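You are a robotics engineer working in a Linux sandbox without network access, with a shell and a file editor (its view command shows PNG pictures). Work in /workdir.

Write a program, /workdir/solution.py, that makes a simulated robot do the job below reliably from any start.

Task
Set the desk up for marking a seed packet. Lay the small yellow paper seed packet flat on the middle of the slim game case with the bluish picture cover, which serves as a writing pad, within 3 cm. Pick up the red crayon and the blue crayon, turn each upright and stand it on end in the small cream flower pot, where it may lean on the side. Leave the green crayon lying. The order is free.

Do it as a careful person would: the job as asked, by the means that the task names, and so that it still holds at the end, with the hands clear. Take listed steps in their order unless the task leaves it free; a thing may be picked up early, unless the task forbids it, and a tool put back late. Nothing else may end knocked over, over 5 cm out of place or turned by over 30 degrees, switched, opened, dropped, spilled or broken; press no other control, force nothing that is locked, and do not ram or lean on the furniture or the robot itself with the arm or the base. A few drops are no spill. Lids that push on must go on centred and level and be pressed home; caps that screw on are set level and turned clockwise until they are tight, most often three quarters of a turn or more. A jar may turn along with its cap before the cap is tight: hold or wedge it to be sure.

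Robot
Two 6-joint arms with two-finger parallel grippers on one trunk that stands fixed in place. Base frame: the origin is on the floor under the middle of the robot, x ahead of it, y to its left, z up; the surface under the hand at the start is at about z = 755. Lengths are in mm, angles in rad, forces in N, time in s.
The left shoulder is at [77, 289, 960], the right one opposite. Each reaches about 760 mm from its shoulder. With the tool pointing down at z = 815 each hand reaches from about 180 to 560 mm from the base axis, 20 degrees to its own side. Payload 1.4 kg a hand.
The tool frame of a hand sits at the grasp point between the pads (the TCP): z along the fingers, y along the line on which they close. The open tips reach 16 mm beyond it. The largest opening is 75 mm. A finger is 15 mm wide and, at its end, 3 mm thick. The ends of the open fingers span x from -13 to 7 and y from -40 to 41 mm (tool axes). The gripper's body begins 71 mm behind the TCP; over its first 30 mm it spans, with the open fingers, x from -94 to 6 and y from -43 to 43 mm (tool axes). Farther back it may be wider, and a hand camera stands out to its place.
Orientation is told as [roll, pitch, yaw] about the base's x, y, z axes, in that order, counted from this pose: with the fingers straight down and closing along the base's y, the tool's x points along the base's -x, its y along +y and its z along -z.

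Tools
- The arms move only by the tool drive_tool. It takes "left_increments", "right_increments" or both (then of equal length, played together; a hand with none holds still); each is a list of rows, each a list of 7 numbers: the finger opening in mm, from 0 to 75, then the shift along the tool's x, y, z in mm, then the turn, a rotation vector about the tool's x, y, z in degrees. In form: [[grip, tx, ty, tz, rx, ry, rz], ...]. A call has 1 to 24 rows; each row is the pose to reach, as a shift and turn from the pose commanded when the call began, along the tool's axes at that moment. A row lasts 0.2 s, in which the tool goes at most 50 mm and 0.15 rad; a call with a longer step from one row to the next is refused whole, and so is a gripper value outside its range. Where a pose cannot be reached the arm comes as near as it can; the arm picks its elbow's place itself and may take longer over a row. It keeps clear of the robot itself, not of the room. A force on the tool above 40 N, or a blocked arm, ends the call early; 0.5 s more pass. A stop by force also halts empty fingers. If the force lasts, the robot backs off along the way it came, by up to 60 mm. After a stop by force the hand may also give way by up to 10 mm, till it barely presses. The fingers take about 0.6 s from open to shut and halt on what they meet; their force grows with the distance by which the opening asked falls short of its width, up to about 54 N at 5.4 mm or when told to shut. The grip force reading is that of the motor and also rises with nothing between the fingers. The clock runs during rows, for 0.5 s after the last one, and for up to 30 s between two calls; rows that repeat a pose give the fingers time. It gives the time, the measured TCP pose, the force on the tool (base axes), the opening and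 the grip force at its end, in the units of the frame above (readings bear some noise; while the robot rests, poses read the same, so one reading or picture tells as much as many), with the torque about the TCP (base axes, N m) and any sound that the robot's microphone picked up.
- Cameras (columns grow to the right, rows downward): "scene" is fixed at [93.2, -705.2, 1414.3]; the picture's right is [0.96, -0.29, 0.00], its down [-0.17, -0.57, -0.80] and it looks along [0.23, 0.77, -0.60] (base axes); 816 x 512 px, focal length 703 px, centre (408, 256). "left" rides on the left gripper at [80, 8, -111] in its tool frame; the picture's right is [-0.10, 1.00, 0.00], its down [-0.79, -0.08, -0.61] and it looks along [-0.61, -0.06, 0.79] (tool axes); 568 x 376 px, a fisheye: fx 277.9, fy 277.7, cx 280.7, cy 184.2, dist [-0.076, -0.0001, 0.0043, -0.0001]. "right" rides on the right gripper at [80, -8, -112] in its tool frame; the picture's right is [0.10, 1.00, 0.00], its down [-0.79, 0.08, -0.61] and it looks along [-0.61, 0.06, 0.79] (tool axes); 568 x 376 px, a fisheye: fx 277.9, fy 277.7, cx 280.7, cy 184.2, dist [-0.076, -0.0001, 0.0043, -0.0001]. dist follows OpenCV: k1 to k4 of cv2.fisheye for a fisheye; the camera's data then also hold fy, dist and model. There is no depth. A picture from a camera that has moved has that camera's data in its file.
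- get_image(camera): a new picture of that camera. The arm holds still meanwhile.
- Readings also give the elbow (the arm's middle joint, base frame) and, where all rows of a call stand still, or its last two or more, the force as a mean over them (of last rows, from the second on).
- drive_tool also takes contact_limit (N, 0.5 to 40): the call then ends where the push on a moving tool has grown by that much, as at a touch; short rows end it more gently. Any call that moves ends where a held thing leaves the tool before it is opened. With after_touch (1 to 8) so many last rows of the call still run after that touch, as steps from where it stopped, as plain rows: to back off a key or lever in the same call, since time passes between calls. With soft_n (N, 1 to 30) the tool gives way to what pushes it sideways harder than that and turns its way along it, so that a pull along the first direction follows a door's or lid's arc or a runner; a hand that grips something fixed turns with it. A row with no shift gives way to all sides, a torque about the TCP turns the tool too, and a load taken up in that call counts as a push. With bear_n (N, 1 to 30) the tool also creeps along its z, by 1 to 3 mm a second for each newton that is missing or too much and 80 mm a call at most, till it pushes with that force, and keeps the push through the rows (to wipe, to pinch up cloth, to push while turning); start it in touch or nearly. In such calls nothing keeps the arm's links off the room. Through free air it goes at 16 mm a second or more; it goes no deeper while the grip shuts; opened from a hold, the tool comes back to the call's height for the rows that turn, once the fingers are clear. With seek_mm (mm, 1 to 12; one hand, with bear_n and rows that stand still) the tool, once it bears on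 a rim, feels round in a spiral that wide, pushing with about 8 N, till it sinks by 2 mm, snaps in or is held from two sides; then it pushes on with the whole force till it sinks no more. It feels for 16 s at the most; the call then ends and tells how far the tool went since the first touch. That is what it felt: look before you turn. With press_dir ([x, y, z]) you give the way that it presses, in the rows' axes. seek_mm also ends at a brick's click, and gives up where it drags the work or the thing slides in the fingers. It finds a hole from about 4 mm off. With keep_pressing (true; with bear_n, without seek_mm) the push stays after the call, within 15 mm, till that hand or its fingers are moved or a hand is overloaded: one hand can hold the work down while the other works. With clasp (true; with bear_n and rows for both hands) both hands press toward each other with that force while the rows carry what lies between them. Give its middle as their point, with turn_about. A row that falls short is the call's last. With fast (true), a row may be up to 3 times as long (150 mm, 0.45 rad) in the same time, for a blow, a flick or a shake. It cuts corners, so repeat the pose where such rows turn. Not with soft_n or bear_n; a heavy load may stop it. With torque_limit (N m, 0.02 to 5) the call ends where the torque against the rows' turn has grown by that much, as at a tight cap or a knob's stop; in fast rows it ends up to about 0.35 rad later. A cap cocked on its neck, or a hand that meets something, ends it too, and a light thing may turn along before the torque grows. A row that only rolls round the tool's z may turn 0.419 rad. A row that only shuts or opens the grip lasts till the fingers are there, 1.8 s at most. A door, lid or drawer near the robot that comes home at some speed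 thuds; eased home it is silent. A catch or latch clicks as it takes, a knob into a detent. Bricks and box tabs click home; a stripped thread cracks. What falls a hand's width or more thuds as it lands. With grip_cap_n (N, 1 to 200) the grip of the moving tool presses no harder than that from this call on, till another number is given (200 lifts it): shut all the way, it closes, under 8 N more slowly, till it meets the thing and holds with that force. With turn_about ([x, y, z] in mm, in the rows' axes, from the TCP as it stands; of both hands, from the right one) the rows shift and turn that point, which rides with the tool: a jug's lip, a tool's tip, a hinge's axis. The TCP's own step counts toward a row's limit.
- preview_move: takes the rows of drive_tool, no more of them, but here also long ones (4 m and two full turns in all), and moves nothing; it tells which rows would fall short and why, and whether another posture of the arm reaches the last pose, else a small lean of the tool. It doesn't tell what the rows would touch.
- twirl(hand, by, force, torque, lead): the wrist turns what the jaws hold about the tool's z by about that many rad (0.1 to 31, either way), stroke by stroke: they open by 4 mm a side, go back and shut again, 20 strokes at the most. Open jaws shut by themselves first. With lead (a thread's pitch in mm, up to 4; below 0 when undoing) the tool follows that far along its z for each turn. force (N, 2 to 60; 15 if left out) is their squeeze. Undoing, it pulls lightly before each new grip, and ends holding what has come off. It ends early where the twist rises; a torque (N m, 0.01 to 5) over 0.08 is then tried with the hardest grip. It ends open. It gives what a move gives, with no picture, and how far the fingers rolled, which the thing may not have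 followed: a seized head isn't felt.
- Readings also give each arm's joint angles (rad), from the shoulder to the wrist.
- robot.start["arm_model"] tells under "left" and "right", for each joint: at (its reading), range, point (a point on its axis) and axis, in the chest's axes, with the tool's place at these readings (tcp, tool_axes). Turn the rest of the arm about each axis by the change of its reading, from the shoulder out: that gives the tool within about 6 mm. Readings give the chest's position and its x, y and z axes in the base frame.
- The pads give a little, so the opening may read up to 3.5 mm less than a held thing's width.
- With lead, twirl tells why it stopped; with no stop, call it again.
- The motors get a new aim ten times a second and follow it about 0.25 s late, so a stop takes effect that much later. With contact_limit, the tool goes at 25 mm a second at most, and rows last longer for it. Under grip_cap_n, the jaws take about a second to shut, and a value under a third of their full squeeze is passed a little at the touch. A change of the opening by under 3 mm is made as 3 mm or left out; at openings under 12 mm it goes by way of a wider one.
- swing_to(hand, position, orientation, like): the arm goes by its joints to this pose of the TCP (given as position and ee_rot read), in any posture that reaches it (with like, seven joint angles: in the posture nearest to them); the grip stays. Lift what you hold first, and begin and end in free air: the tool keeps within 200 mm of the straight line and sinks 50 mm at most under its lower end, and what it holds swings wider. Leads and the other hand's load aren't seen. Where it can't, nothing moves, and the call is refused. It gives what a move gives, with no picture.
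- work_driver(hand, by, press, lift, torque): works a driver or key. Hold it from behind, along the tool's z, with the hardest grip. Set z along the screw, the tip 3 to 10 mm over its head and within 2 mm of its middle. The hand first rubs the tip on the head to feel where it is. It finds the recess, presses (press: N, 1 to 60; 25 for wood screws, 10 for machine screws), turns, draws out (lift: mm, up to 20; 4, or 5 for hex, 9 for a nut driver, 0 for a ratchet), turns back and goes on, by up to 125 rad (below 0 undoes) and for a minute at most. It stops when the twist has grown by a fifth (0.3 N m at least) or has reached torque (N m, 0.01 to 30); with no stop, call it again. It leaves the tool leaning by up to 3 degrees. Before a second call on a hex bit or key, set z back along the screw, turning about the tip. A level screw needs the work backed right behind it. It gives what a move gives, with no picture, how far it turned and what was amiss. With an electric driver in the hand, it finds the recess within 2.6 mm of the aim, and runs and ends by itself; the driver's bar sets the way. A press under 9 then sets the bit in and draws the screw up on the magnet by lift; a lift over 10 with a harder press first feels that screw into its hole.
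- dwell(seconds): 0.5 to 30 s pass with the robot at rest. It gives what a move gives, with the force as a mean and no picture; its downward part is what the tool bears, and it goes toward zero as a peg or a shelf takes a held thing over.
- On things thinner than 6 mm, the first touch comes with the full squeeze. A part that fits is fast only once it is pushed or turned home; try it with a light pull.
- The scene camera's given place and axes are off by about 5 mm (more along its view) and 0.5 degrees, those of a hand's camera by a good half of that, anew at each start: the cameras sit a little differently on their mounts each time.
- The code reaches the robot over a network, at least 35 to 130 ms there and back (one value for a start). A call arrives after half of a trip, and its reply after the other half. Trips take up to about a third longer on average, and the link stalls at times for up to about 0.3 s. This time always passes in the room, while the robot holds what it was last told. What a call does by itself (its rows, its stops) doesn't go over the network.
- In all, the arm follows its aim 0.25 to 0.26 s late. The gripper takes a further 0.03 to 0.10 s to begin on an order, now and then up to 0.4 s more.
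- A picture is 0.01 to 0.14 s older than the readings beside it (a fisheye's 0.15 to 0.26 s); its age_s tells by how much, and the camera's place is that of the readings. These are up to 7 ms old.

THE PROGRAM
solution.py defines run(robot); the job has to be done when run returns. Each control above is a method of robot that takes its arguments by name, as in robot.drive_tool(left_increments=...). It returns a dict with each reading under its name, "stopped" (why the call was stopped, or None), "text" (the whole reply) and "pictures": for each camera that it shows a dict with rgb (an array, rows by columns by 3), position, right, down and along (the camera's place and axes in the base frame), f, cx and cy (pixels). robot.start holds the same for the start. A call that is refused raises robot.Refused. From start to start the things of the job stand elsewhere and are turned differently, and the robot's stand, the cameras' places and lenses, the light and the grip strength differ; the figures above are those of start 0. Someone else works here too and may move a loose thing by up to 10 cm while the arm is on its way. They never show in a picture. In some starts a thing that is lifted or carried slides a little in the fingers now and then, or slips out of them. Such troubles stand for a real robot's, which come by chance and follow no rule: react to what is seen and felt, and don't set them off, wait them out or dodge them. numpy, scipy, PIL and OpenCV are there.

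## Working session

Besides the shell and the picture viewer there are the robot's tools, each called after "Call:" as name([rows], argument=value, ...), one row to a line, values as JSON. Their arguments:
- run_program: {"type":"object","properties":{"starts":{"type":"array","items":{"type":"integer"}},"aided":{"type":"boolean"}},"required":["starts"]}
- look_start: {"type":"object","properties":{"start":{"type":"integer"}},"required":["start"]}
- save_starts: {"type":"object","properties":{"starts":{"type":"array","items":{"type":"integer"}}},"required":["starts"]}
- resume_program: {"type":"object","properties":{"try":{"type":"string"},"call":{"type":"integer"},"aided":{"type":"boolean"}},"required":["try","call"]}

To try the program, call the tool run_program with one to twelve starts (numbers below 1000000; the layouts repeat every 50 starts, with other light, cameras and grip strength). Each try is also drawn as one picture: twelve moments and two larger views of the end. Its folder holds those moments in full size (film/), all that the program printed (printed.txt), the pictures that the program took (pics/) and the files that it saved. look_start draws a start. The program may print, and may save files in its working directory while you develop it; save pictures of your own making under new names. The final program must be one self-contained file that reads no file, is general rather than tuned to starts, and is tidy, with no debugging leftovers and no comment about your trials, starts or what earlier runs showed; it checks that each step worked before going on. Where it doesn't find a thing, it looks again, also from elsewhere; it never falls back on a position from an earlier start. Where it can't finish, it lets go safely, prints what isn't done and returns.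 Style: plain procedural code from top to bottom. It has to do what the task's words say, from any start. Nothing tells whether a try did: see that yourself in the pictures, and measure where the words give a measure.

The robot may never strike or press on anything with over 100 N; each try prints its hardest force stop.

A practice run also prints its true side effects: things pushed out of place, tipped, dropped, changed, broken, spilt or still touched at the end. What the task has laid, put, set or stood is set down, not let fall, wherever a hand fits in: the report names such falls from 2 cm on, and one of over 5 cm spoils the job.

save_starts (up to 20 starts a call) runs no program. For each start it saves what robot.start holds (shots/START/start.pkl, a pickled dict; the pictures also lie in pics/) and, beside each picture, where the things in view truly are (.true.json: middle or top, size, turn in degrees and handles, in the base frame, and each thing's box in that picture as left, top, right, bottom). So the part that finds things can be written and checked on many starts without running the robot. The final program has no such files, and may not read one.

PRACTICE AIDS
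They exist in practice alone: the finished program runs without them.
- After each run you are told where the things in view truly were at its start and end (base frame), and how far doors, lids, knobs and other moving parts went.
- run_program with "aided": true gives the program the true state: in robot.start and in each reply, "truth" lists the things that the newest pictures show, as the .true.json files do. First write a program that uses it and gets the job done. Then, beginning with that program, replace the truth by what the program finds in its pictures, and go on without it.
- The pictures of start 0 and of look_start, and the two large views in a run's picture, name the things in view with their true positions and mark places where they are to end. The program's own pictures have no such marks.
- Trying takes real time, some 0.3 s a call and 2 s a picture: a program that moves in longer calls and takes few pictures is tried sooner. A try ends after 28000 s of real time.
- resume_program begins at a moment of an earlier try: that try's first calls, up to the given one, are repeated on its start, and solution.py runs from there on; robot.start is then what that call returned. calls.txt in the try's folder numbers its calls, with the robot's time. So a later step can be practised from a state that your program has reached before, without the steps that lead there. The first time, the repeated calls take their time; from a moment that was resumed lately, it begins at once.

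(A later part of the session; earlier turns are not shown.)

```bash
cd /workdir && cat src/e_task.py
```

```text
# ---------------------------------------------------------------- the job

def let_go(robot, world, side, opening, doubt=1.0):
    """Opens the fingers. The thing is then taken to lie, with this share of doubt, under where it was held."""
    name = world["held"]
    forget(world["state"], world["spread"], name, place_of(true_tool(world, side) @ world["in_hand"]), doubt)
    world["held"] = None
    set_grip(robot, world, side, opening)


def see_again(robot, world, side, name):
    """Makes sure where a thing under the hand lies. Tells whether it is still in that hand's view."""
    if name in look(robot, world, side)["seen"]:
        return True
    find(robot, world, name)
    return False


def come_over(robot, world, name, side, grasp, opening):
    """Brings the hand over a thing. Returns the tool's pose for the grasp, or None if a new plan is needed."""
    make_room(robot, world, side)
    world["grip"][side] = opening
    planned = thing_pose(world, name) @ grasp
    if not travel(robot, world, side, reach(world, side, shifted(planned, HOVER * Z))[0]):
        world["failed"].append((side, planned))
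        return None
    for _ in range(3):
        if not see_again(robot, world, side, name):
            return None
        tool = thing_pose(world, name) @ grasp
        if not near_to(planned, tool, 25, 0.2):
            return None
        if np.linalg.norm((true_tool(world, side) - tool)[:2, 3]) < 12:
            break
        move(robot, world, side, shifted(tool, HOVER * Z), rest=1)
    return tool


def close_on(robot, world, name, side, grasp):
    """Lowers the open fingers around a thing and shuts them. Tells whether they hold it."""
    tool = approach(robot, world, side, thing_pose(world, name) @ grasp, (28, 19, 13, 9), name)
    if tool is None or touch_down(robot, world, side, tool, 8) > 18:
        return False
    if abs(step_between(tool, true_tool(world, side))[0][1]) > 7:
        return False
    for _ in range(3):
        if world["opening"][side] > SIZES[name][1] + 1:
            set_grip(robot, world, side, 0, SQUEEZE[name])
    along = (np.linalg.inv(thing_pose(world, name)) @ true_tool(world, side))[0, 3] - grasp[0, 3]
    world["held"], world["in_hand"] = name, np.linalg.inv(shifted(grasp, along * X))
    world["taken_at"] = true_tool(world, side)
    return holding(world, side)


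def pick_up(robot, world, name, side, grasp):
    """Takes a lying thing and lifts it. Tells whether it is in the fingers."""
    tool = come_over(robot, world, name, side, grasp, OPENING[name])
    if tool is None:
        return False
    if close_on(robot, world, name, side, grasp):
        rise(robot, world, side, world["taken_at"][2, 3] + LIFT)
        if holding(world, side):
            measure_in_hand(world, look(robot, world, side))
            return True
    if world["held"]:
        let_go(robot, world, side, OPENING[name])
    world["failed"].append((side, tool))
    rise(robot, world, side, tool[2, 3] + HOVER)
    see_again(robot, world, side, name)
    return False


def slide_out(robot, world, side, press, shift):
    """Slides the packet under the fingertips to where the open hand fits beside the robot's plate."""
    tool = come_over(robot, world, "packet", side, press, 4)
    if tool is None:
        return
    if approach(robot, world, side, tool, (28, 16, 9), "packet") is not None:
        touch_down(robot, world, side, tool, 8)
        end = shifted(true_tool(world, side), shift)
        move(robot, world, side, end, pace=6.0, rest=1, **bearing_down(world, side, 2.5))
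    rise(robot, world, side, tool[2, 3] + HOVER)
    world["lost"].add("packet")
    see_again(robot, world, side, "packet")


def lay_down(robot, world, side, tool, onto=None):
    """Sets the held thing down under the hand and lets go. Tells whether it did."""
    name = world["held"]
    tool = approach(robot, world, side, tool, (18, 11), onto)
    if tool is None or touch_down(robot, world, side, tool, 12) > 18:
        return False
    let_go(robot, world, side, OPENING[name], doubt=0.15)
    rise(robot, world, side, tool[2, 3] + HOVER + 10)
    see_again(robot, world, side, name)
    return True


def stand_in_pot(robot, world, side, tool):
    """Lowers the held crayon till it stands in the pot, lets go and draws the fingers back. Tells whether it did."""
    name = world["held"]
    tool = approach(robot, world, side, tool, (POT_HOVER - 14, 50, 25, 10), "pot")
    if tool is None or touch_down(robot, world, side, tool, 7) > 20:
        return False
    let_go(robot, world, side, 22)
    world["lost"].add(name)
    move(robot, world, side, true_tool(world, side) @ pose(place=[-10, 0, -45]), pace=8.0)
    rise(robot, world, side, true_tool(world, side)[2, 3] + 40)
    return True


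def lay_aside(robot, world, side):
    """Lays the held thing on a free spot from which it is easier to take to its goal, or else back."""
    name = world["held"]
    costs, tools = spot_costs(world, side, name, np.linalg.inv(world["in_hand"])[None], handy_spots(world, name))
    choices = [tools[0, costs.argmin()]] if np.isfinite(costs).any() else []
    for tool in [*choices, world["taken_at"]]:
        if holding(world, side) and travel(robot, world, side, reach(world, side, shifted(tool, LIFT * Z))[0]):
            look(robot, world, side)
            if lay_down(robot, world, side, tool):
                return


def best_goal(world, side):
    """The tool's pose for letting the held thing go at its goal, or None."""
    costs, tools = goal_costs(world, side, world["held"], np.linalg.inv(world["in_hand"])[None])
    costs = costs[0] + 0.5 * np.linalg.norm(reach(world, side, tools[0])[0] - world["joints"][side], axis=1)
    return tools[0, costs.argmin()] if np.isfinite(costs.min()) else None


def confirm_goal(robot, world, side, confirmed):
    """Looks at the held thing and at its goal. Tells whether the goal's place is known well enough.

    For the wide case the scene camera will do; the narrow pot has to be seen from the hand.
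    """
    goal = GOALS[world["held"]]
    from_afar = goal in look(robot, world, "scene")["seen"] and goal == "case"
    view = look(robot, world, side)
    measure_in_hand(world, view)
    if goal in view["seen"] or ((confirmed or from_afar) and not is_gone(world, view, goal)):
        return True
    view = look_at(robot, world, side, thing_pose(world, goal)[:3, 3])
    return goal in view["seen"] or find(robot, world, goal, side)


def carry_to_goal(robot, world, side):
    """Takes the held thing over its goal, makes sure where that is, and sets it down. Tells whether it did."""
    goal, confirmed = GOALS[world["held"]], False
    look(robot, world, "scene")
    for _ in range(8):
        tool = best_goal(world, side)
        if tool is None or goal in world["lost"] or not holding(world, side):
            return False
        over = shifted(tool, (POT_HOVER if goal == "pot" else LIFT) * Z)
        if confirmed and near_to(true_tool(world, side), over, 25, 0.35):
            if stand_in_pot(robot, world, side, tool) if goal == "pot" else lay_down(robot, world, side, tool, goal):
                return True
            rise(robot, world, side, over[2, 3])
        elif not travel(robot, world, side, reach(world, side, over)[0]):
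            world["failed"].append((side, tool))
        if not holding(world, side):
            return False
        confirmed = confirm_goal(robot, world, side, confirmed)
    return False


def free_hand(robot, world, side):
    """Ends a hold that has gone wrong. What is still in the fingers is lowered till it rests."""
    name = world["held"]
    if name:
        for _ in range(4):
            if holding(world, side):
                touch_down(robot, world, side, true_tool(world, side), 24)
        let_go(robot, world, side, OPENING[name])
        world["lost"].add(name)
        rise(robot, world, side, true_tool(world, side)[2, 3] + HOVER)


def check_pot(robot, world, side):
    """Looks into the pot. Only a crayon that shows there counts as standing in it."""
    shown = set()
    for tilts in (STEEP, SLANTED, STEEP):
        view = look_at(robot, world, side, thing_pose(world, "pot")[:3, 3], tilts=tilts)
        shown |= view["in_pot"]
        if shown >= world["lost"] & {"red", "blue"}:
            break
        if "pot" not in view["seen"]:
            find(robot, world, "pot")
    world["potted"] = {name: toward for name, toward in world["potted"].items() if name in shown}


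def check_case(robot, world, side):
    """Looks whether the packet lies on the middle of the case."""
    seen = look_at(robot, world, side, thing_pose(world, "case")[:3, 3])["seen"]
    both = all(name in seen or find(robot, world, name) for name in ("case", "packet"))
    offset = np.linalg.norm((thing_pose(world, "packet") - thing_pose(world, "case"))[:2, 3])
    world["laid"] = both and offset < 20


def put_away(robot, world, name):
    """One go at bringing a thing to its goal, or to a handier spot first."""
    if not all(thing not in world["lost"] or find(robot, world, thing) for thing in (GOALS[name], name)):
        return
    cost, side, grasp, direct = plan_pick(world, name)
    if name == "packet" and cost > 5 and gap_to_robot(thing_pose(world, name)[:3, 3]) < 90:
        slide_cost, *slide = plan_slide(world)
        if slide_cost < cost - 2:
            slide_out(robot, world, *slide)
            return
    if np.isinf(cost):
        world["lost"].add(name)
        return
    if not pick_up(robot, world, name, side, grasp):
        return
    if direct and carry_to_goal(robot, world, side):
        (check_case if name == "packet" else check_pot)(robot, world, side)
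    elif holding(world, side):
        lay_aside(robot, world, side)
    free_hand(robot, world, side)


def left_to_do(world):
    return [name for name in GOALS if not (world["laid"] if name == "packet" else name in world["potted"])]


def do_job(robot, world):
    for camera in ("scene", *SIDES):
        study(world, camera, robot.start["pictures"][camera])
    for side in SIDES:
        park(robot, world, side)
    look(robot, world, "scene")
    while left_to_do(world):
        name = min(left_to_do(world), key=world["tries"].get)
        if world["tries"][name] == MOST_TRIES:
            return
        world["tries"][name] += 1
        put_away(robot, world, name)
        if not left_to_do(world):
            other = "pot" if name == "packet" else "case"
            (check_pot if other == "pot" else check_case)(robot, world, nearer_arm(world["state"][PART[other]]))


def run(robot):
    world = new_world(robot.start)
    do_job(robot, world)
    for side in SIDES:
        park(robot, world, side)
    for name in left_to_do(world):
        print("Not done:", "the seed packet isn't on the middle of the game case." if name == "packet"
              else f"the {name} crayon doesn't stand in the flower pot.")
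```

```bash
cd /workdir && cat src/a_base.py src/b_see.py
```

```text
"""Stands the red and the blue crayon in the flower pot and lays the seed packet on the game case.

The arms' readings are off by centimetres and degrees, so every picture updates one estimate that
holds both the errors of the arms and cameras and the places of the things. Poses are 4 x 4 matrices
in the base frame; most functions also take stacks of them.
"""
import cv2
import numpy as np
from scipy import ndimage
from scipy.spatial.transform import Rotation

X, Y, Z = np.eye(3)
DOWN = np.diag([-1.0, 1.0, -1.0])
SIDES = {"left": 1, "right": -1}
JOINTS = [0, 1, 3, 4, 5, 6]
DESK = 755.0
POT_FLOOR = 4.0

# Length, width and height. A thing's frame is at its middle; a crayon's x points to its tip.
SIZES = {"red": (75, 9, 9), "blue": (75, 9, 9), "green": (75, 9, 9),
         "packet": (70, 45, 5), "case": (188, 134, 14), "pot": (83, 83, 64)}
CRAYONS = ("red", "blue", "green")
GOALS = {"red": "pot", "blue": "pot", "packet": "case"}

# The parts of the estimate and how far each may be off at first. An arm has joint offsets that last,
# joint offsets that fade as it moves, a shift of its base, and a turn and shift of its camera.
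ARM_DOUBT = [0.02, 0.02, 0.03, 0.05, 0.05, 0.05] + [0.004, 0.005, 0.007, 0.012, 0.012, 0.012] + [7] * 3 \
    + [0.006] * 3 + [2] * 3
DOUBTS = {"left": ARM_DOUBT, "right": ARM_DOUBT, "scene": [0.008] * 3 + [4, 4, 8],
          **{name: [100, 100, 0.001 if name == "pot" else 1] for name in SIZES}}
DOUBT = np.concatenate(list(DOUBTS.values()))
PART = dict(zip(DOUBTS, np.split(np.arange(len(DOUBT)), np.cumsum([len(d) for d in DOUBTS.values()]))))

# The map of what stands on the desk: its corner, cell size, cell counts and the heights told apart.
MAP_CORNER, MAP_CELL, MAP_SHAPE = np.array([120.0, -560.0]), 4.0, (190, 280)
MAP_LEVELS = (0, 5, 9, 14, 24, 36, 50, 64, 90)

PLATE_FRONT, PLATE_TOP = 162.0, 868.0
OPENING = {"red": 26, "blue": 26, "packet": 62}
SQUEEZE = {"red": 22, "blue": 22, "packet": 9}

# How high the hand waits over a grasp, how high it holds a thing over a surface, and over the pot's floor.
HOVER, LIFT, POT_HOVER = 45.0, 22.0, 90.0
MOST_TRIES = 8

# Tilts of the hand, in degrees, from which its camera looks at a place.
STEEP, SLANTED = (-20, -5), (10, 25, 40)


# ---------------------------------------------------------------- geometry

def unit(vectors):
    return vectors / (np.linalg.norm(vectors, axis=-1, keepdims=True) + 1e-12)


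def grid(*values):
    """All combinations of the values, one a row."""
    return np.stack(np.meshgrid(*values, indexing="ij"), -1).reshape(-1, len(values)).astype(float)


def turn(axis, angle):
    cross = np.cross(np.eye(3), unit(np.asarray(axis, float)))
    angle = np.asarray(angle)[..., None, None]
    return np.eye(3) + np.sin(angle) * cross + (1 - np.cos(angle)) * cross @ cross


def pose(rotation=np.eye(3), place=(0, 0, 0)):
    result = np.zeros(np.broadcast_shapes(np.shape(rotation)[:-2], np.shape(place)[:-1]) + (4, 4))
    result[..., :3, :3], result[..., :3, 3], result[..., 3, 3] = rotation, place, 1
    return result


def twist(values):
    """The pose given by a rotation vector and a shift."""
    return pose(Rotation.from_rotvec(values[..., :3]).as_matrix(), values[..., 3:])


def shifted(poses, shift):
    return pose(poses[..., :3, :3], poses[..., :3, 3] + shift)


def apply(poses, points):
    return points @ np.swapaxes(poses[..., :3, :3], -1, -2) + poses[..., None, :3, 3]


def step_between(first, second):
    """The shift and the rotation vector from one pose to another, in the axes of the first."""
    step = np.linalg.inv(first) @ second
    return step[..., :3, 3], Rotation.from_matrix(step[..., :3, :3]).as_rotvec()


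def near_to(first, second, distance, angle):
    shift, rotation = step_between(first, second)
    return np.linalg.norm(shift) < distance and np.linalg.norm(rotation) < angle


def tool_axes(heading, tilt, lean=0.0):
    """The hand's camera looks along the heading; a positive tilt points the fingers that way too."""
    return turn(Z, heading) @ turn(X, lean) @ turn(Y, -tilt) @ DOWN


def corners(name):
    """Points whose convex hull is the thing."""
    if name in CRAYONS:
        return np.vstack([turn(X, np.arange(12) * np.pi / 6) @ [x, radius, 0]
                          for x, radius in ((-37.5, 4.2), (34.5, 4.2), (49.5, 1.3))])
    if name == "pot":
        return np.vstack([turn(Z, np.arange(32) * np.pi / 16) @ [radius, 0, z]
                          for z, radius in ((-32, 30), (31.5, 41.9))])
    return grid([-0.5, 0.5], [-0.5, 0.5], [-0.5, 0.5]) * SIZES[name]


def finger_points(opening, sign):
    """Points on one finger, in the tool's axes."""
    sections = ((16, -5, 3), (0, -18, 6), (-20, -35, 12), (-40, -54, 18), (-56, -94, 24), (-71, -94, 26))
    return np.array([[x, sign * (opening / 2 + out), z] for z, back, thickness in sections
                     for x in np.linspace(back, 7, 4) for out in (0, thickness)])


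def hand_points(opening):
    """Points on the fingers, the gripper's body, the wrist, the camera and its strut."""
    return np.vstack([finger_points(opening, 1)[1::2], finger_points(opening, -1)[1::2],
                      grid([-94, -60, -27, 6], [-43, -14, 14, 43], [-71, -101]),
                      grid([-75, -13], [-31, 31], [-130, -160, -190]),
                      grid([76, 108], [-20, 20], [-107, -141]), grid([20, 50], [-12, 12], [-118])])


# ---------------------------------------------------------------- the arms

def arm_model(start, side):
    model = start["arm_model"][side]
    chest = pose(np.transpose(start["chest axes"]), start["chest position"])
    return {"at": np.array(model["at"])[JOINTS], "range": np.array(model["range"])[JOINTS],
            "points": apply(chest, np.array(model["point"])[JOINTS]),
            "axes": np.array(model["axis"])[JOINTS] @ chest[:3, :3].T,
            "tool": chest @ pose(np.transpose(model["tool_axes"]), model["tcp"])}


def link_poses(arm, joints):
    """How each link has moved from where the arm's model has it."""
    links = [np.eye(4)]
    for index, (point, axis) in enumerate(zip(arm["points"], arm["axes"])):
        rotation = turn(axis, joints[..., index] - arm["at"][index])
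        links.append(links[-1] @ pose(rotation, point - rotation @ point))
    return links[1:]


def forward(arm, joints):
    return link_poses(arm, joints)[-1] @ arm["tool"]


def inverse(arm, tools):
    """The joint angles for these tool poses, and how far the elbow is from being stretched."""
    links = link_poses(arm, np.array([0, 0, np.pi / 2, np.pi / 2, np.pi / 2, 0]))
    base, shoulder, elbow, wrist, knuckle, _ = [apply(l, p[None])[0] for l, p in zip(links, arm["points"])]
    axes = [link[:3, :3] @ axis for link, axis in zip(links, arm["axes"])]
    upper, fore = np.linalg.norm(elbow - shoulder), np.linalg.norm(wrist - elbow)
    drop = wrist[2] - knuckle[2]
    hub = apply(tools @ np.linalg.inv(links[-1] @ arm["tool"]), (wrist - drop * Z)[None])[..., 0, :] - base
    azimuth = np.arctan2(hub[..., 1], hub[..., 0])
    local = turn(Z, -azimuth) @ tools[..., :3, :3]
    pitch, swing = np.arctan2(local[..., 0, 2], -local[..., 2, 2]), np.arcsin(local[..., 1, 2].clip(-1, 1))
    out = np.hypot(hub[..., 0], hub[..., 1]) - (shoulder - base)[0] - drop * np.sin(pitch)
    up = hub[..., 2] - (shoulder - base)[2] + drop * np.cos(pitch)
    bend = np.arccos(((out ** 2 + up ** 2 - upper ** 2 - fore ** 2) / (2 * upper * fore)).clip(-1, 1))
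    second = np.arctan2(out, up) - np.arctan2(fore * np.sin(bend), upper + fore * np.cos(bend))
    third = bend + np.arctan2((wrist - elbow)[2], (wrist - elbow)[0])
    roll = turn(X, -swing) @ turn(Y, pitch) @ local @ DOWN
    return np.stack([azimuth * axes[0][2], second, third, np.pi - pitch - second - third,
                     np.pi / 2 + swing * axes[4][0],
                     np.arctan2(roll[..., 1, 0], roll[..., 0, 0]) * axes[5][2]], -1), bend


def true_tool(world, side, joints=None, state=None):
    """Where the tool truly is when the joints read so."""
    joints = world["joints"][side] if joints is None else joints
    errors = (world["state"] if state is None else state)[..., PART[side]]
    return shifted(forward(world["arms"][side], joints + errors[..., :6] + errors[..., 6:12]), errors[..., 12:15])


def reach(world, side, tools):
    """The joint readings that truly bring the tool there, and the room left to their limits in rad."""
    arm, errors = world["arms"][side], world["state"][PART[side]]
    joints, bend = inverse(arm, shifted(tools, -errors[12:15]))
    joints = joints - errors[:6] - errors[6:12]
    low, high = arm["range"].T
    room = np.minimum(np.minimum(joints - low, high - joints).min(-1), (bend - 0.3) / 2)
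    return joints.clip(low + 0.02, high - 0.02), room


# ---------------------------------------------------------------- the estimate

def given_camera(picture):
    return pose(np.transpose([picture["right"], picture["down"], picture["along"]]), picture["position"])


def note_readings(world, reply):
    for side in SIDES:
        world["joints"][side] = np.array(reply[side + "_joint angles"])[JOINTS]
        world["opening"][side] = reply[side + "_opening"]


def new_world(start):
    """All that is known about the robot and the desk."""
    world = {"arms": {side: arm_model(start, side) for side in SIDES}, "joints": {}, "opening": {},
             "grip": dict.fromkeys(SIDES, 75.0),
             "state": np.zeros(len(DOUBT)), "spread": np.diag(DOUBT ** 2),
             "found": set(), "lost": set(SIZES), "tip_votes": dict.fromkeys(CRAYONS, 0.0),
             "held": None, "in_hand": None, "taken_at": None,
             "potted": {}, "laid": False, "tries": dict.fromkeys(GOALS, 0), "failed": [], "tones": {},
             "heights": np.full(MAP_SHAPE, float(MAP_LEVELS[-1]))}
    note_readings(world, start)
    world["last_look"] = dict(world["joints"])
    world["mounts"] = {camera: given_camera(picture) for camera, picture in start["pictures"].items()}
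    for side in SIDES:
        tool = pose(Rotation.from_euler("xyz", start[side + "_ee_rot"]).as_matrix() @ DOWN, start[side + "_position"])
        world["mounts"][side] = np.linalg.inv(tool) @ world["mounts"][side]
    return world


def camera_pose(world, camera, state=None):
    state = world["state"] if state is None else state
    mount = world["mounts"][camera] @ twist(state[..., PART[camera][-6:]])
    return mount if camera == "scene" else true_tool(world, camera, state=state) @ mount


def floor_under(world, name, place):
    """The height of what a thing lies on at this place: the case or the desk."""
    if name in ("case", "pot") or "case" not in world["found"]:
        return DESK
    x, y, yaw = world["state"][PART["case"]]
    inside = np.abs(turn(Z, -yaw)[:2, :2] @ (place[:2] - [x, y])) < np.divide(SIZES["case"][:2], 2)
    return DESK + SIZES["case"][2] * inside.all()


def lying(name, places, floor=DESK):
    """The poses of a thing that lies at these (x, y, yaw)."""
    return pose(turn(Z, places[..., 2]), places * [1, 1, 0] + (floor + SIZES[name][2] / 2) * Z)


def thing_pose(world, name):
    place = world["state"][PART[name]]
    return lying(name, place, floor_under(world, name, place))


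def place_of(thing):
    return np.array([*thing[:2, 3], np.arctan2(thing[1, 0], thing[0, 0])])


def forget(state, spread, name, place, share=1.0):
    """Starts a thing's part of the estimate anew at about this (x, y, yaw), with a share of the first doubt."""
    part = PART[name]
    state[part], spread[part], spread[:, part] = place, 0, 0
    spread[part, part] = (share * DOUBT[part]) ** 2


def fade_errors(world, side):
    """The farther an arm has moved since its last picture, the less of its passing errors remains."""
    for name in SIZES:
        world["spread"][PART[name], PART[name]] += [0.2, 0.2, 1e-5]
    part = PART[side][6:12]
    kept = np.exp(-0.1 - np.linalg.norm(world["joints"][side] - world["last_look"][side]))
    world["last_look"][side] = world["joints"][side]
    world["state"][part] *= kept
    world["spread"][part] *= kept
    world["spread"][:, part] *= kept
    world["spread"][part, part] += (1 - kept ** 2) * DOUBT[part] ** 2


def edge_misfits(world, camera, sightings, states):
    """For each state, how far the sighted things' outlines lie from the edges seen, in units of noise."""
    to_camera = np.linalg.inv(camera_pose(world, camera, states))
    misfits = []
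    for name, seen in sightings.items():
        things = lying(name, states[:, PART[name]], floor_under(world, name, seen["place"]))
        off = (unit(apply(to_camera @ things, seen["points"])) * seen["normals"]).sum(-1)
        misfits.append(off - 0.7 * off.mean(-1, keepdims=True))
    return np.hstack(misfits)


def fuse(world, camera, sightings, moved):
    """An iterated Kalman update in which the moved things start anew: its cost, state and spread."""
    before, spread = world["state"].copy(), world["spread"].copy()
    if not sightings:
        return 0.0, before, spread
    for name in moved & set(sightings):
        forget(before, spread, name, sightings[name]["place"])
    prior, state, steps = np.linalg.inv(spread), before, DOUBT * 1e-4
    for _ in range(5):
        misfits = edge_misfits(world, camera, sightings, state + np.vstack([0 * steps, np.diag(steps)]))
        slopes = (misfits[1:] - misfits[0]) / steps[:, None]
        spread = np.linalg.inv(prior + slopes @ slopes.T)
        cost = misfits[0] @ misfits[0] + (state - before) @ prior @ (state - before)
        state = state - spread @ (prior @ (state - before) + slopes @ misfits[0])
    return cost - sum(seen["noise"] for seen in sightings.values()), state, spread


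def update_estimate(world, camera, sightings):
    """Takes the sightings in. One that doesn't fit is a moved thing or is dropped. Returns the names used."""
    used = {name: seen for name, seen in sightings.items() if seen["sure"] or name not in world["lost"]}
    new = set(used) & world["lost"]
    cost, state, spread = fuse(world, camera, used, new)
    while cost > 30:
        options = [(used, new | {name}) if used[name]["sure"] and name not in new
                   else ({other: used[other] for other in used if other != name}, new) for name in used]
        results = [fuse(world, camera, *option) for option in options]
        best = np.argmin([result[0] for result in results])
        (used, new), (cost, state, spread) = options[best], results[best]
    for name in set(used) & set(CRAYONS):
        votes = used[name]["tip_vote"] + (0 if name in new else world["tip_votes"][name])
        state[PART[name][2]] += np.pi * (votes < 0)
        world["tip_votes"][name] = min(abs(votes), 20)
    world["state"], world["spread"] = state, (spread + spread.T) / 2
    world["found"] |= set(used)
    world["lost"] -= set(used)
    return set(used)


# ---------------------------------------------------------------- seeing

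def bent(picture, angle):
    """The distance from the picture's centre, in focal lengths, of a ray at this angle to the axis."""
< truncated lines 323-358 >
...eturn grown(~grown(~mask, pixels), pixels)


def closed(mask, pixels):
    return ~grown(~grown(mask, pixels), pixels)


def silhouette(view, name, thing):
    pixels = to_pixels(view["picture"], apply(np.linalg.inv(view["pose"]) @ thing, corners(name)))
    mask = np.zeros(view["hidden"].shape, np.uint8)
    return cv2.fillConvexPoly(mask, cv2.convexHull(pixels.astype(np.int32)), 1) > 0


def hidden_by_hand(world, camera, picture):
    """The pixels that show the camera's own gripper or lie outside the lens's circle."""
    mask = np.full(picture["rgb"].shape[:2], camera != "scene", np.uint8)
    if camera != "scene":
        cv2.circle(mask, (round(picture["cx"]), round(picture["cy"])), round(picture["f"]), 0, -1)
        opening = world["opening"][camera]
        body = grid([-94, 6], [-60, -30, 0, 30, 60], [-60, -101])
        for part in (finger_points(opening, 1), finger_points(opening, -1), body):
            pixels = to_pixels(picture, apply(np.linalg.inv(world["mounts"][camera]), part))
            cv2.fillConvexPoly(mask, cv2.convexHull(pixels.astype(np.int32)), 1)
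    return grown(mask, 3)


def make_view(world, camera, picture):
    """Sorts the pixels by their colour relative to the desk's wood, which cancels light and colour cast."""
    rgb = cv2.GaussianBlur(picture["rgb"].astype(np.float32), (0, 0), 0.8) + 4
    view = {"picture": picture, "pose": camera_pose(world, camera), "hidden": hidden_by_hand(world, camera, picture)}
    redness, yellowness = np.log(rgb[..., 0] / rgb[..., 1]), np.log(rgb[..., 1] / rgb[..., 2])
    light = np.log(rgb.sum(-1))
    brown = (np.abs(redness - 0.3) < 0.17) & (np.abs(yellowness - 0.45) < 0.22) & (rgb[..., 0] > 80)
    spots = grid(np.arange(0, brown.shape[1], 4), np.arange(0, brown.shape[0], 4))
    spots = spots[sample(brown, spots) & (np.abs(on_plane(view, spots, DESK)[:, :2] - [470, 0]) < [260, 450]).all(1)]
    if len(spots) > 300:
        world["tones"][camera] = [np.median(sample(channel, spots)) for channel in (redness, yellowness, light)]
    tones = world["tones"].get(camera, (0.28, 0.42, 5.8))
    a, b, light = redness - tones[0], yellowness - tones[1], light - tones[2]
    view["tint"] = (rgb[..., 0] * np.exp(-tones[0]) - rgb[..., 1], rgb[..., 2] * np.exp(tones[1]) - rgb[..., 1])
    view["colour"] = np.moveaxis(rgb, -1, 0)
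    wood = (np.hypot(a, 0.8 * b) < 0.14) & (light > -0.95)
    yellow = (b - 1.5 * a > 0.22) & (a > -0.3) & (a < 0.03) & (light + b > 0) & (light > -1.3)
    cream = (np.abs(b - 1.25 * a) < 0.1) & (a + b > -0.62) & (a < 0) & (light > -0.7)
    masks = {"wood": wood,
             "red": (a > 0.25) & (b < 0.15),
             "blue": (b < -0.6) & (a + 0.8 * b < -0.9),
             "bluish": (b < -0.45) & (b < 1.1 * a),
             "green": (a < -0.3) & (b > -0.18),
             "packet": opened(yellow & ~wood, 1),
             "case": opened((a + 0.5 * b < -0.58) & (b < -0.35) & (light > -0.6) & (light < 0.4), 2),
             "pot": opened(cream & ~wood, 1),
             "ground": (a + b < -0.55) & (light > 0.35)}
    sheen = (np.abs(b - 2 * a) < 0.1) & (np.abs(a + 0.08) < 0.08) & (light > -0.3)
    masks["ground"] |= sheen & ~grown(silhouette(view, "pot", thing_pose(world, "pot")), 8)
    if "case" not in world["lost"]:
        masks["ground"] |= silhouette(view, "case", thing_pose(world, "case"))
    view["masks"] = {name: mask & ~view["hidden"] for name, mask in masks.items()}
    return view


def edge_points(view, mask, ground, channels):
    """The mask's border against the ground, refined to the colour step: rays and outward normals."""
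    contours = cv2.findContours(mask.astype(np.uint8), cv2.RETR_EXTERNAL, cv2.CHAIN_APPROX_NONE)[0]
    pixels = np.vstack([c[:, 0] for c in contours]).astype(float)
    along = np.vstack([np.roll(c[:, 0], -3, 0) - np.roll(c[:, 0], 3, 0) for c in contours])
    outward = unit(along[:, ::-1] * [-1.0, 1.0])
    steps = np.arange(-3.5, 3.6, 0.5)
    across = pixels[:, None] + outward[:, None] * steps[:, None]
    tint = np.stack([sample(channel, across, 1) for channel in channels], -1)
    contrast = unit(tint[:, 3:7].mean(1) - tint[:, -1])
    fall = (-np.diff(tint, axis=1) * contrast[:, None]).sum(-1).clip(0) ** 2 + 1e-9
    pixels += outward * (fall @ (steps[:-1] + 0.25) / fall.sum(1))[:, None]
    good = sample(ground, pixels + 3.5 * outward) & ~sample(view["hidden"], pixels - outward)
    rays = to_rays(view["picture"], pixels[good])
    return rays, unit(to_rays(view["picture"], pixels[good] + outward[good]) - rays)


def match_outline(points, rays, outward):
    """Pairs each edge ray with the like-facing side of the points' outline, all in the camera's axes.

    Returns the points and normals on the outline, the rays' angles off it, and its length as an angle.
    """
    middle = unit(points.mean(0))
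    right = unit(np.cross(Y, middle))
    flat = points @ np.transpose([right, np.cross(middle, right)]) / np.maximum(points @ middle, 1)[:, None]
    first = points[cv2.convexHull((1000 * flat).astype(np.float32), returnPoints=False).ravel()]
    second = np.roll(first, -1, 0)
    normals = unit(np.cross(second, first))
    beyond = rays @ normals.T
    facing = np.where(outward @ normals.T > 0.7, beyond, -1)
    side, off = facing.argmax(1), facing.max(1)
    off = np.where(beyond.max(1) > np.abs(off), beyond.max(1), off)
    share = (np.cross(rays, first[side]) * normals[side]).sum(1) \
        / ((np.cross(rays, first[side] - second[side]) * normals[side]).sum(1) + 1e-9)
    nearest = first[side] + share.clip(0, 1)[:, None] * (second - first)[side]
    return nearest, normals[side], off, np.linalg.norm(unit(first) - unit(second), axis=1).sum()


def fit_outline(view, name, edges, guess, slack):
    """Turns and shifts the guessed pose, within the slack, until the thing's outline lies on the edges."""
    rays, outward = edges
    focal, shape = view["picture"]["f"], corners(name)
    start = np.linalg.inv(view["pose"]) @ guess
    change = np.zeros(6)
    for scale in (16, 10, 6, 4, 2.5, 1.5, 1.2, 1.2):
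        thing = start @ twist(change)
        points, normals, off, length = match_outline(apply(thing, shape), rays, outward)
        own_points = apply(np.linalg.inv(thing), points)
        own_normals = normals @ thing[:3, :3] * focal / np.linalg.norm(points, axis=1, keepdims=True)
        slopes = np.hstack([np.cross(own_points, own_normals), own_normals])
        weights = 0.3 / (1 + (off * focal / scale) ** 2) ** 2 / scale
        change += np.linalg.solve(slopes.T * weights @ slopes + np.diag(slack ** -2.0),
                                  slopes.T @ (weights * off * focal) - change / slack ** 2)
    good = np.abs(off * focal) < 1.8
    count = max(good.sum(), 1)
    weight = focal / (1.6 if name == "case" else 0.8) * np.sqrt(min(1, 16 / count))
    result = view["pose"] @ thing
    return {"pose": result, "place": place_of(result),
            "cover": good.sum() / (length * focal * 0.9), "share": good.mean(),
            "strain": np.linalg.norm(change / slack), "error": np.minimum((off * focal) ** 2, 4).sum(),
            "points": own_points[good], "noise": ((off[good] * weight) ** 2).sum(),
            "normals": unit(normals - rays * (normals * rays).sum(1, keepdims=True))[good] * weight}


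def blobs(mask, smallest):
    count, labels, stats, _ = cv2.connectedComponentsWithStats(mask.astype(np.uint8))
    largest = sorted(range(1, count), key=lambda index: -stats[index, cv2.CC_STAT_AREA])[:8]
    return [labels == index for index in largest if stats[index, cv2.CC_STAT_AREA] >= smallest]


def blob_pixels(blob):
    return np.argwhere(blob)[:, ::-1].astype(float)


def blob_edges(view, name, blob):
    """The edges of a patch of colour. The case is taken with its sides and all of its cover."""
    masks = view["masks"]
    if name == "case":
        near = cv2.distanceTransform((~blob).astype(np.uint8), cv2.DIST_L2, 3) < 1.2 * np.sqrt(blob.sum())
        whole = opened(~masks["wood"] & ~view["hidden"], 2) & near | blob
        return edge_points(view, whole, masks["wood"], view["colour"])
    if name == "blue":
        blob = blob | grown(blob, 3) & masks["bluish"]
    ground = masks["wood"] if name == "pot" else masks["wood"] | masks["ground"]
    return edge_points(view, blob, ground, view["tint"])


def candidates(world, view, name):
    """Patches of a thing's colour, each with a guess of its (x, y, yaw): where it was, and wherever the size fits."""
    length, _, height = SIZES[name]
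    known = world["state"][PART[name]]
    mask = view["masks"][name] if name in CRAYONS else closed(view["masks"][name], 3)
    smallest = 12 if name in CRAYONS else 80
    found = []
    if name in world["found"]:
        patch = mask & grown(silhouette(view, name, thing_pose(world, name)), 14)
        found += [(patch, known)] * int(patch.sum() >= smallest)
    for blob in blobs(mask, smallest):
        spots = on_plane(view, blob_pixels(blob), DESK + height / 2)[:, :2]
        (x, y), extent, angle = cv2.minAreaRect(spots.astype(np.float32))
        if 120 < x < 850 and abs(y) < 560 and 0.3 * length < max(extent) < 1.6 * length + 2 * height:
            yaw = np.radians(angle) + np.pi / 2 * (extent[1] > extent[0])
            for yaw in {"pot": [0], "case": [yaw, yaw + np.pi / 2]}.get(name, [yaw]):
                found.append((blob, np.array([x, y, yaw + np.pi * np.round((known[2] - yaw) / np.pi)])))
    return found


def sight(world, view, name):
    """The best fit of a lying thing to a patch of its colour, or None. Only a sure fit may lie far from the last."""
    slack = np.array([0.05, 0.05, 0.001 if name == "pot" else 0.4, 30, 30, 14])
    best, best_score = None, 0
    for patch, guess in candidates(world, view, name):
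        edges = blob_edges(view, name, patch)
        if len(edges[0]) < 20:
            continue
        guessed = lying(name, guess, floor_under(world, name, guess))
        fit = fit_outline(view, name, edges, guessed, slack)
        if name in CRAYONS:
            reversed_fit = fit_outline(view, name, edges, guessed @ pose(turn(Z, np.pi)), slack)
            fit["tip_vote"] = reversed_fit["error"] - fit["error"]
        fit["sure"] = fit["cover"] > {"case": 0.5, "pot": 0.6}.get(name, 0.75) and fit["strain"] < 2.2
        stayed = name in world["found"] and near_to(fit["pose"], thing_pose(world, name), 50, 0.3)
        score = fit["cover"] - 0.05 * fit["strain"] + 0.15 * stayed
        if (fit["sure"] or stayed) and fit["cover"] > 0.3 and fit["strain"] < 4 and score > best_score \
                and (fit["share"] > 0.6 or name == "case"):
            best, best_score = fit, score
    return best


def look_into_pot(view, pot, name):
    """Toward which side a crayon leans that shows through the pot's mouth, else None.

    Its pixels are taken out of the view's mask, since they aren't those of a lying crayon.
    """
    toward = None
    for blob in blobs(view["masks"][name], 12):
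        spots = on_plane(view, blob_pixels(blob), pot[2, 3] + SIZES["pot"][2] / 2)[:, :2] - pot[:2, 3]
        radii = np.linalg.norm(spots, axis=1)
        if (radii < 34).sum() >= 12:
            view["masks"][name] &= ~blob
            x, y = spots[radii >= np.percentile(radii, 80)].mean(0)
            toward = np.arctan2(y, x) if toward is None else toward
    return toward


def map_places():
    return grid(*[np.arange(count) for count in MAP_SHAPE]) * MAP_CELL + MAP_CORNER


def footprint(world, name, margin):
    """The map's cells under a thing."""
    x, y, yaw = world["state"][PART[name]]
    local = np.abs((map_places() - [x, y]) @ turn(Z, yaw)[:2, :2])
    if name == "pot":
        local = np.linalg.norm(local, axis=1, keepdims=True)
    return (local < np.divide(SIZES[name][:2], 2) + margin).all(1).reshape(MAP_SHAPE)


def carve(world, view):
    """Lowers the map wherever the camera sees bare wood through a point."""
    bare = ~grown(~view["masks"]["wood"], 2)
    places, heights = map_places(), world["heights"].reshape(-1)
    to_camera = np.linalg.inv(camera_pose(world, view["camera"]))
    for level in MAP_LEVELS[:-1]:
        cells = np.flatnonzero(heights > level)
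        points = np.c_[places[cells], np.full(len(cells), DESK + level)]
        heights[cells[sample(bare, to_pixels(view["picture"], apply(to_camera, points)))]] = level


def study(world, camera, picture):
    """Takes in one picture. Returns its view, with the names of the things that it showed."""
    if camera != "scene":
        fade_errors(world, camera)
    view = make_view(world, camera, picture)
    sightings = {"pot": sight(world, view, "pot")}
    pot = sightings["pot"]["pose"] if sightings["pot"] else thing_pose(world, "pot")
    leaning = {name: look_into_pot(view, pot, name) for name in ("red", "blue") if name != world["held"]}
    for name in SIZES:
        if name not in ("pot", world["held"], *world["potted"]):
            sightings[name] = sight(world, view, name)
    view["seen"] = update_estimate(world, camera, {name: seen for name, seen in sightings.items() if seen})
    view["in_pot"] = {name for name in leaning if leaning[name] is not None and "pot" in view["seen"]}
    for name in view["in_pot"] & world["lost"]:
        if name not in world["potted"] or unit(view["pose"][:3, 3] - pot[:3, 3])[2] > 0.9:
            world["potted"][name] = leaning[name]
    view["camera"], view["pose"] = camera, camera_pose(world, camera)
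    if len(view["seen"]) > 1:
        carve(world, view)
    for name in view["seen"]:
        world["heights"][footprint(world, name, 14)] = 0
    return view


def measure_in_hand(world, view):
    """Finds how the held thing sits in the fingers now; it may have slid or swung."""
    name, tool = world["held"], true_tool(world, view["camera"])
    slack = np.array([0.03, 0.12, 0.03, 10, 2, 3.5])
    pads = world["in_hand"][:3, :3].T @ (12 * Z - world["in_hand"][:3, 3])
    guesses = [tool @ world["in_hand"] @ pose(turn(Y, swing), pads - turn(Y, swing) @ pads)
               for swing in (0, -0.6, 0.6)]
    patch = view["masks"][name] & grown(np.any([silhouette(view, name, guess) for guess in guesses], 0), 25)
    if patch.sum() < 100:
        return
    edges = edge_points(view, closed(patch, 2), ~view["hidden"] & ~patch, view["tint"])
    if len(edges[0]) < 30:
        return
    fits = [fit_outline(view, name, edges, guess, slack) for guess in guesses]
    fit = max(fits, key=lambda fit: fit["share"] - 0.03 * fit["strain"] ** 2 + 0.15 * (fit is fits[0]))
    if fit["cover"] > 0.25 and fit["share"] > 0.6 and fit["strain"] < 3.5:
        world["in_hand"] = np.linalg.inv(tool) @ fit["pose"]


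def is_gone(world, view, name):
    """Tells whether the view shows bare desk where a thing should be."""
    expected = ~grown(~silhouette(view, name, thing_pose(world, name)), 4) & ~view["hidden"]
    return name not in view["seen"] and view["masks"]["wood"][expected].sum() > 30 + 0.06 * expected.sum()
```

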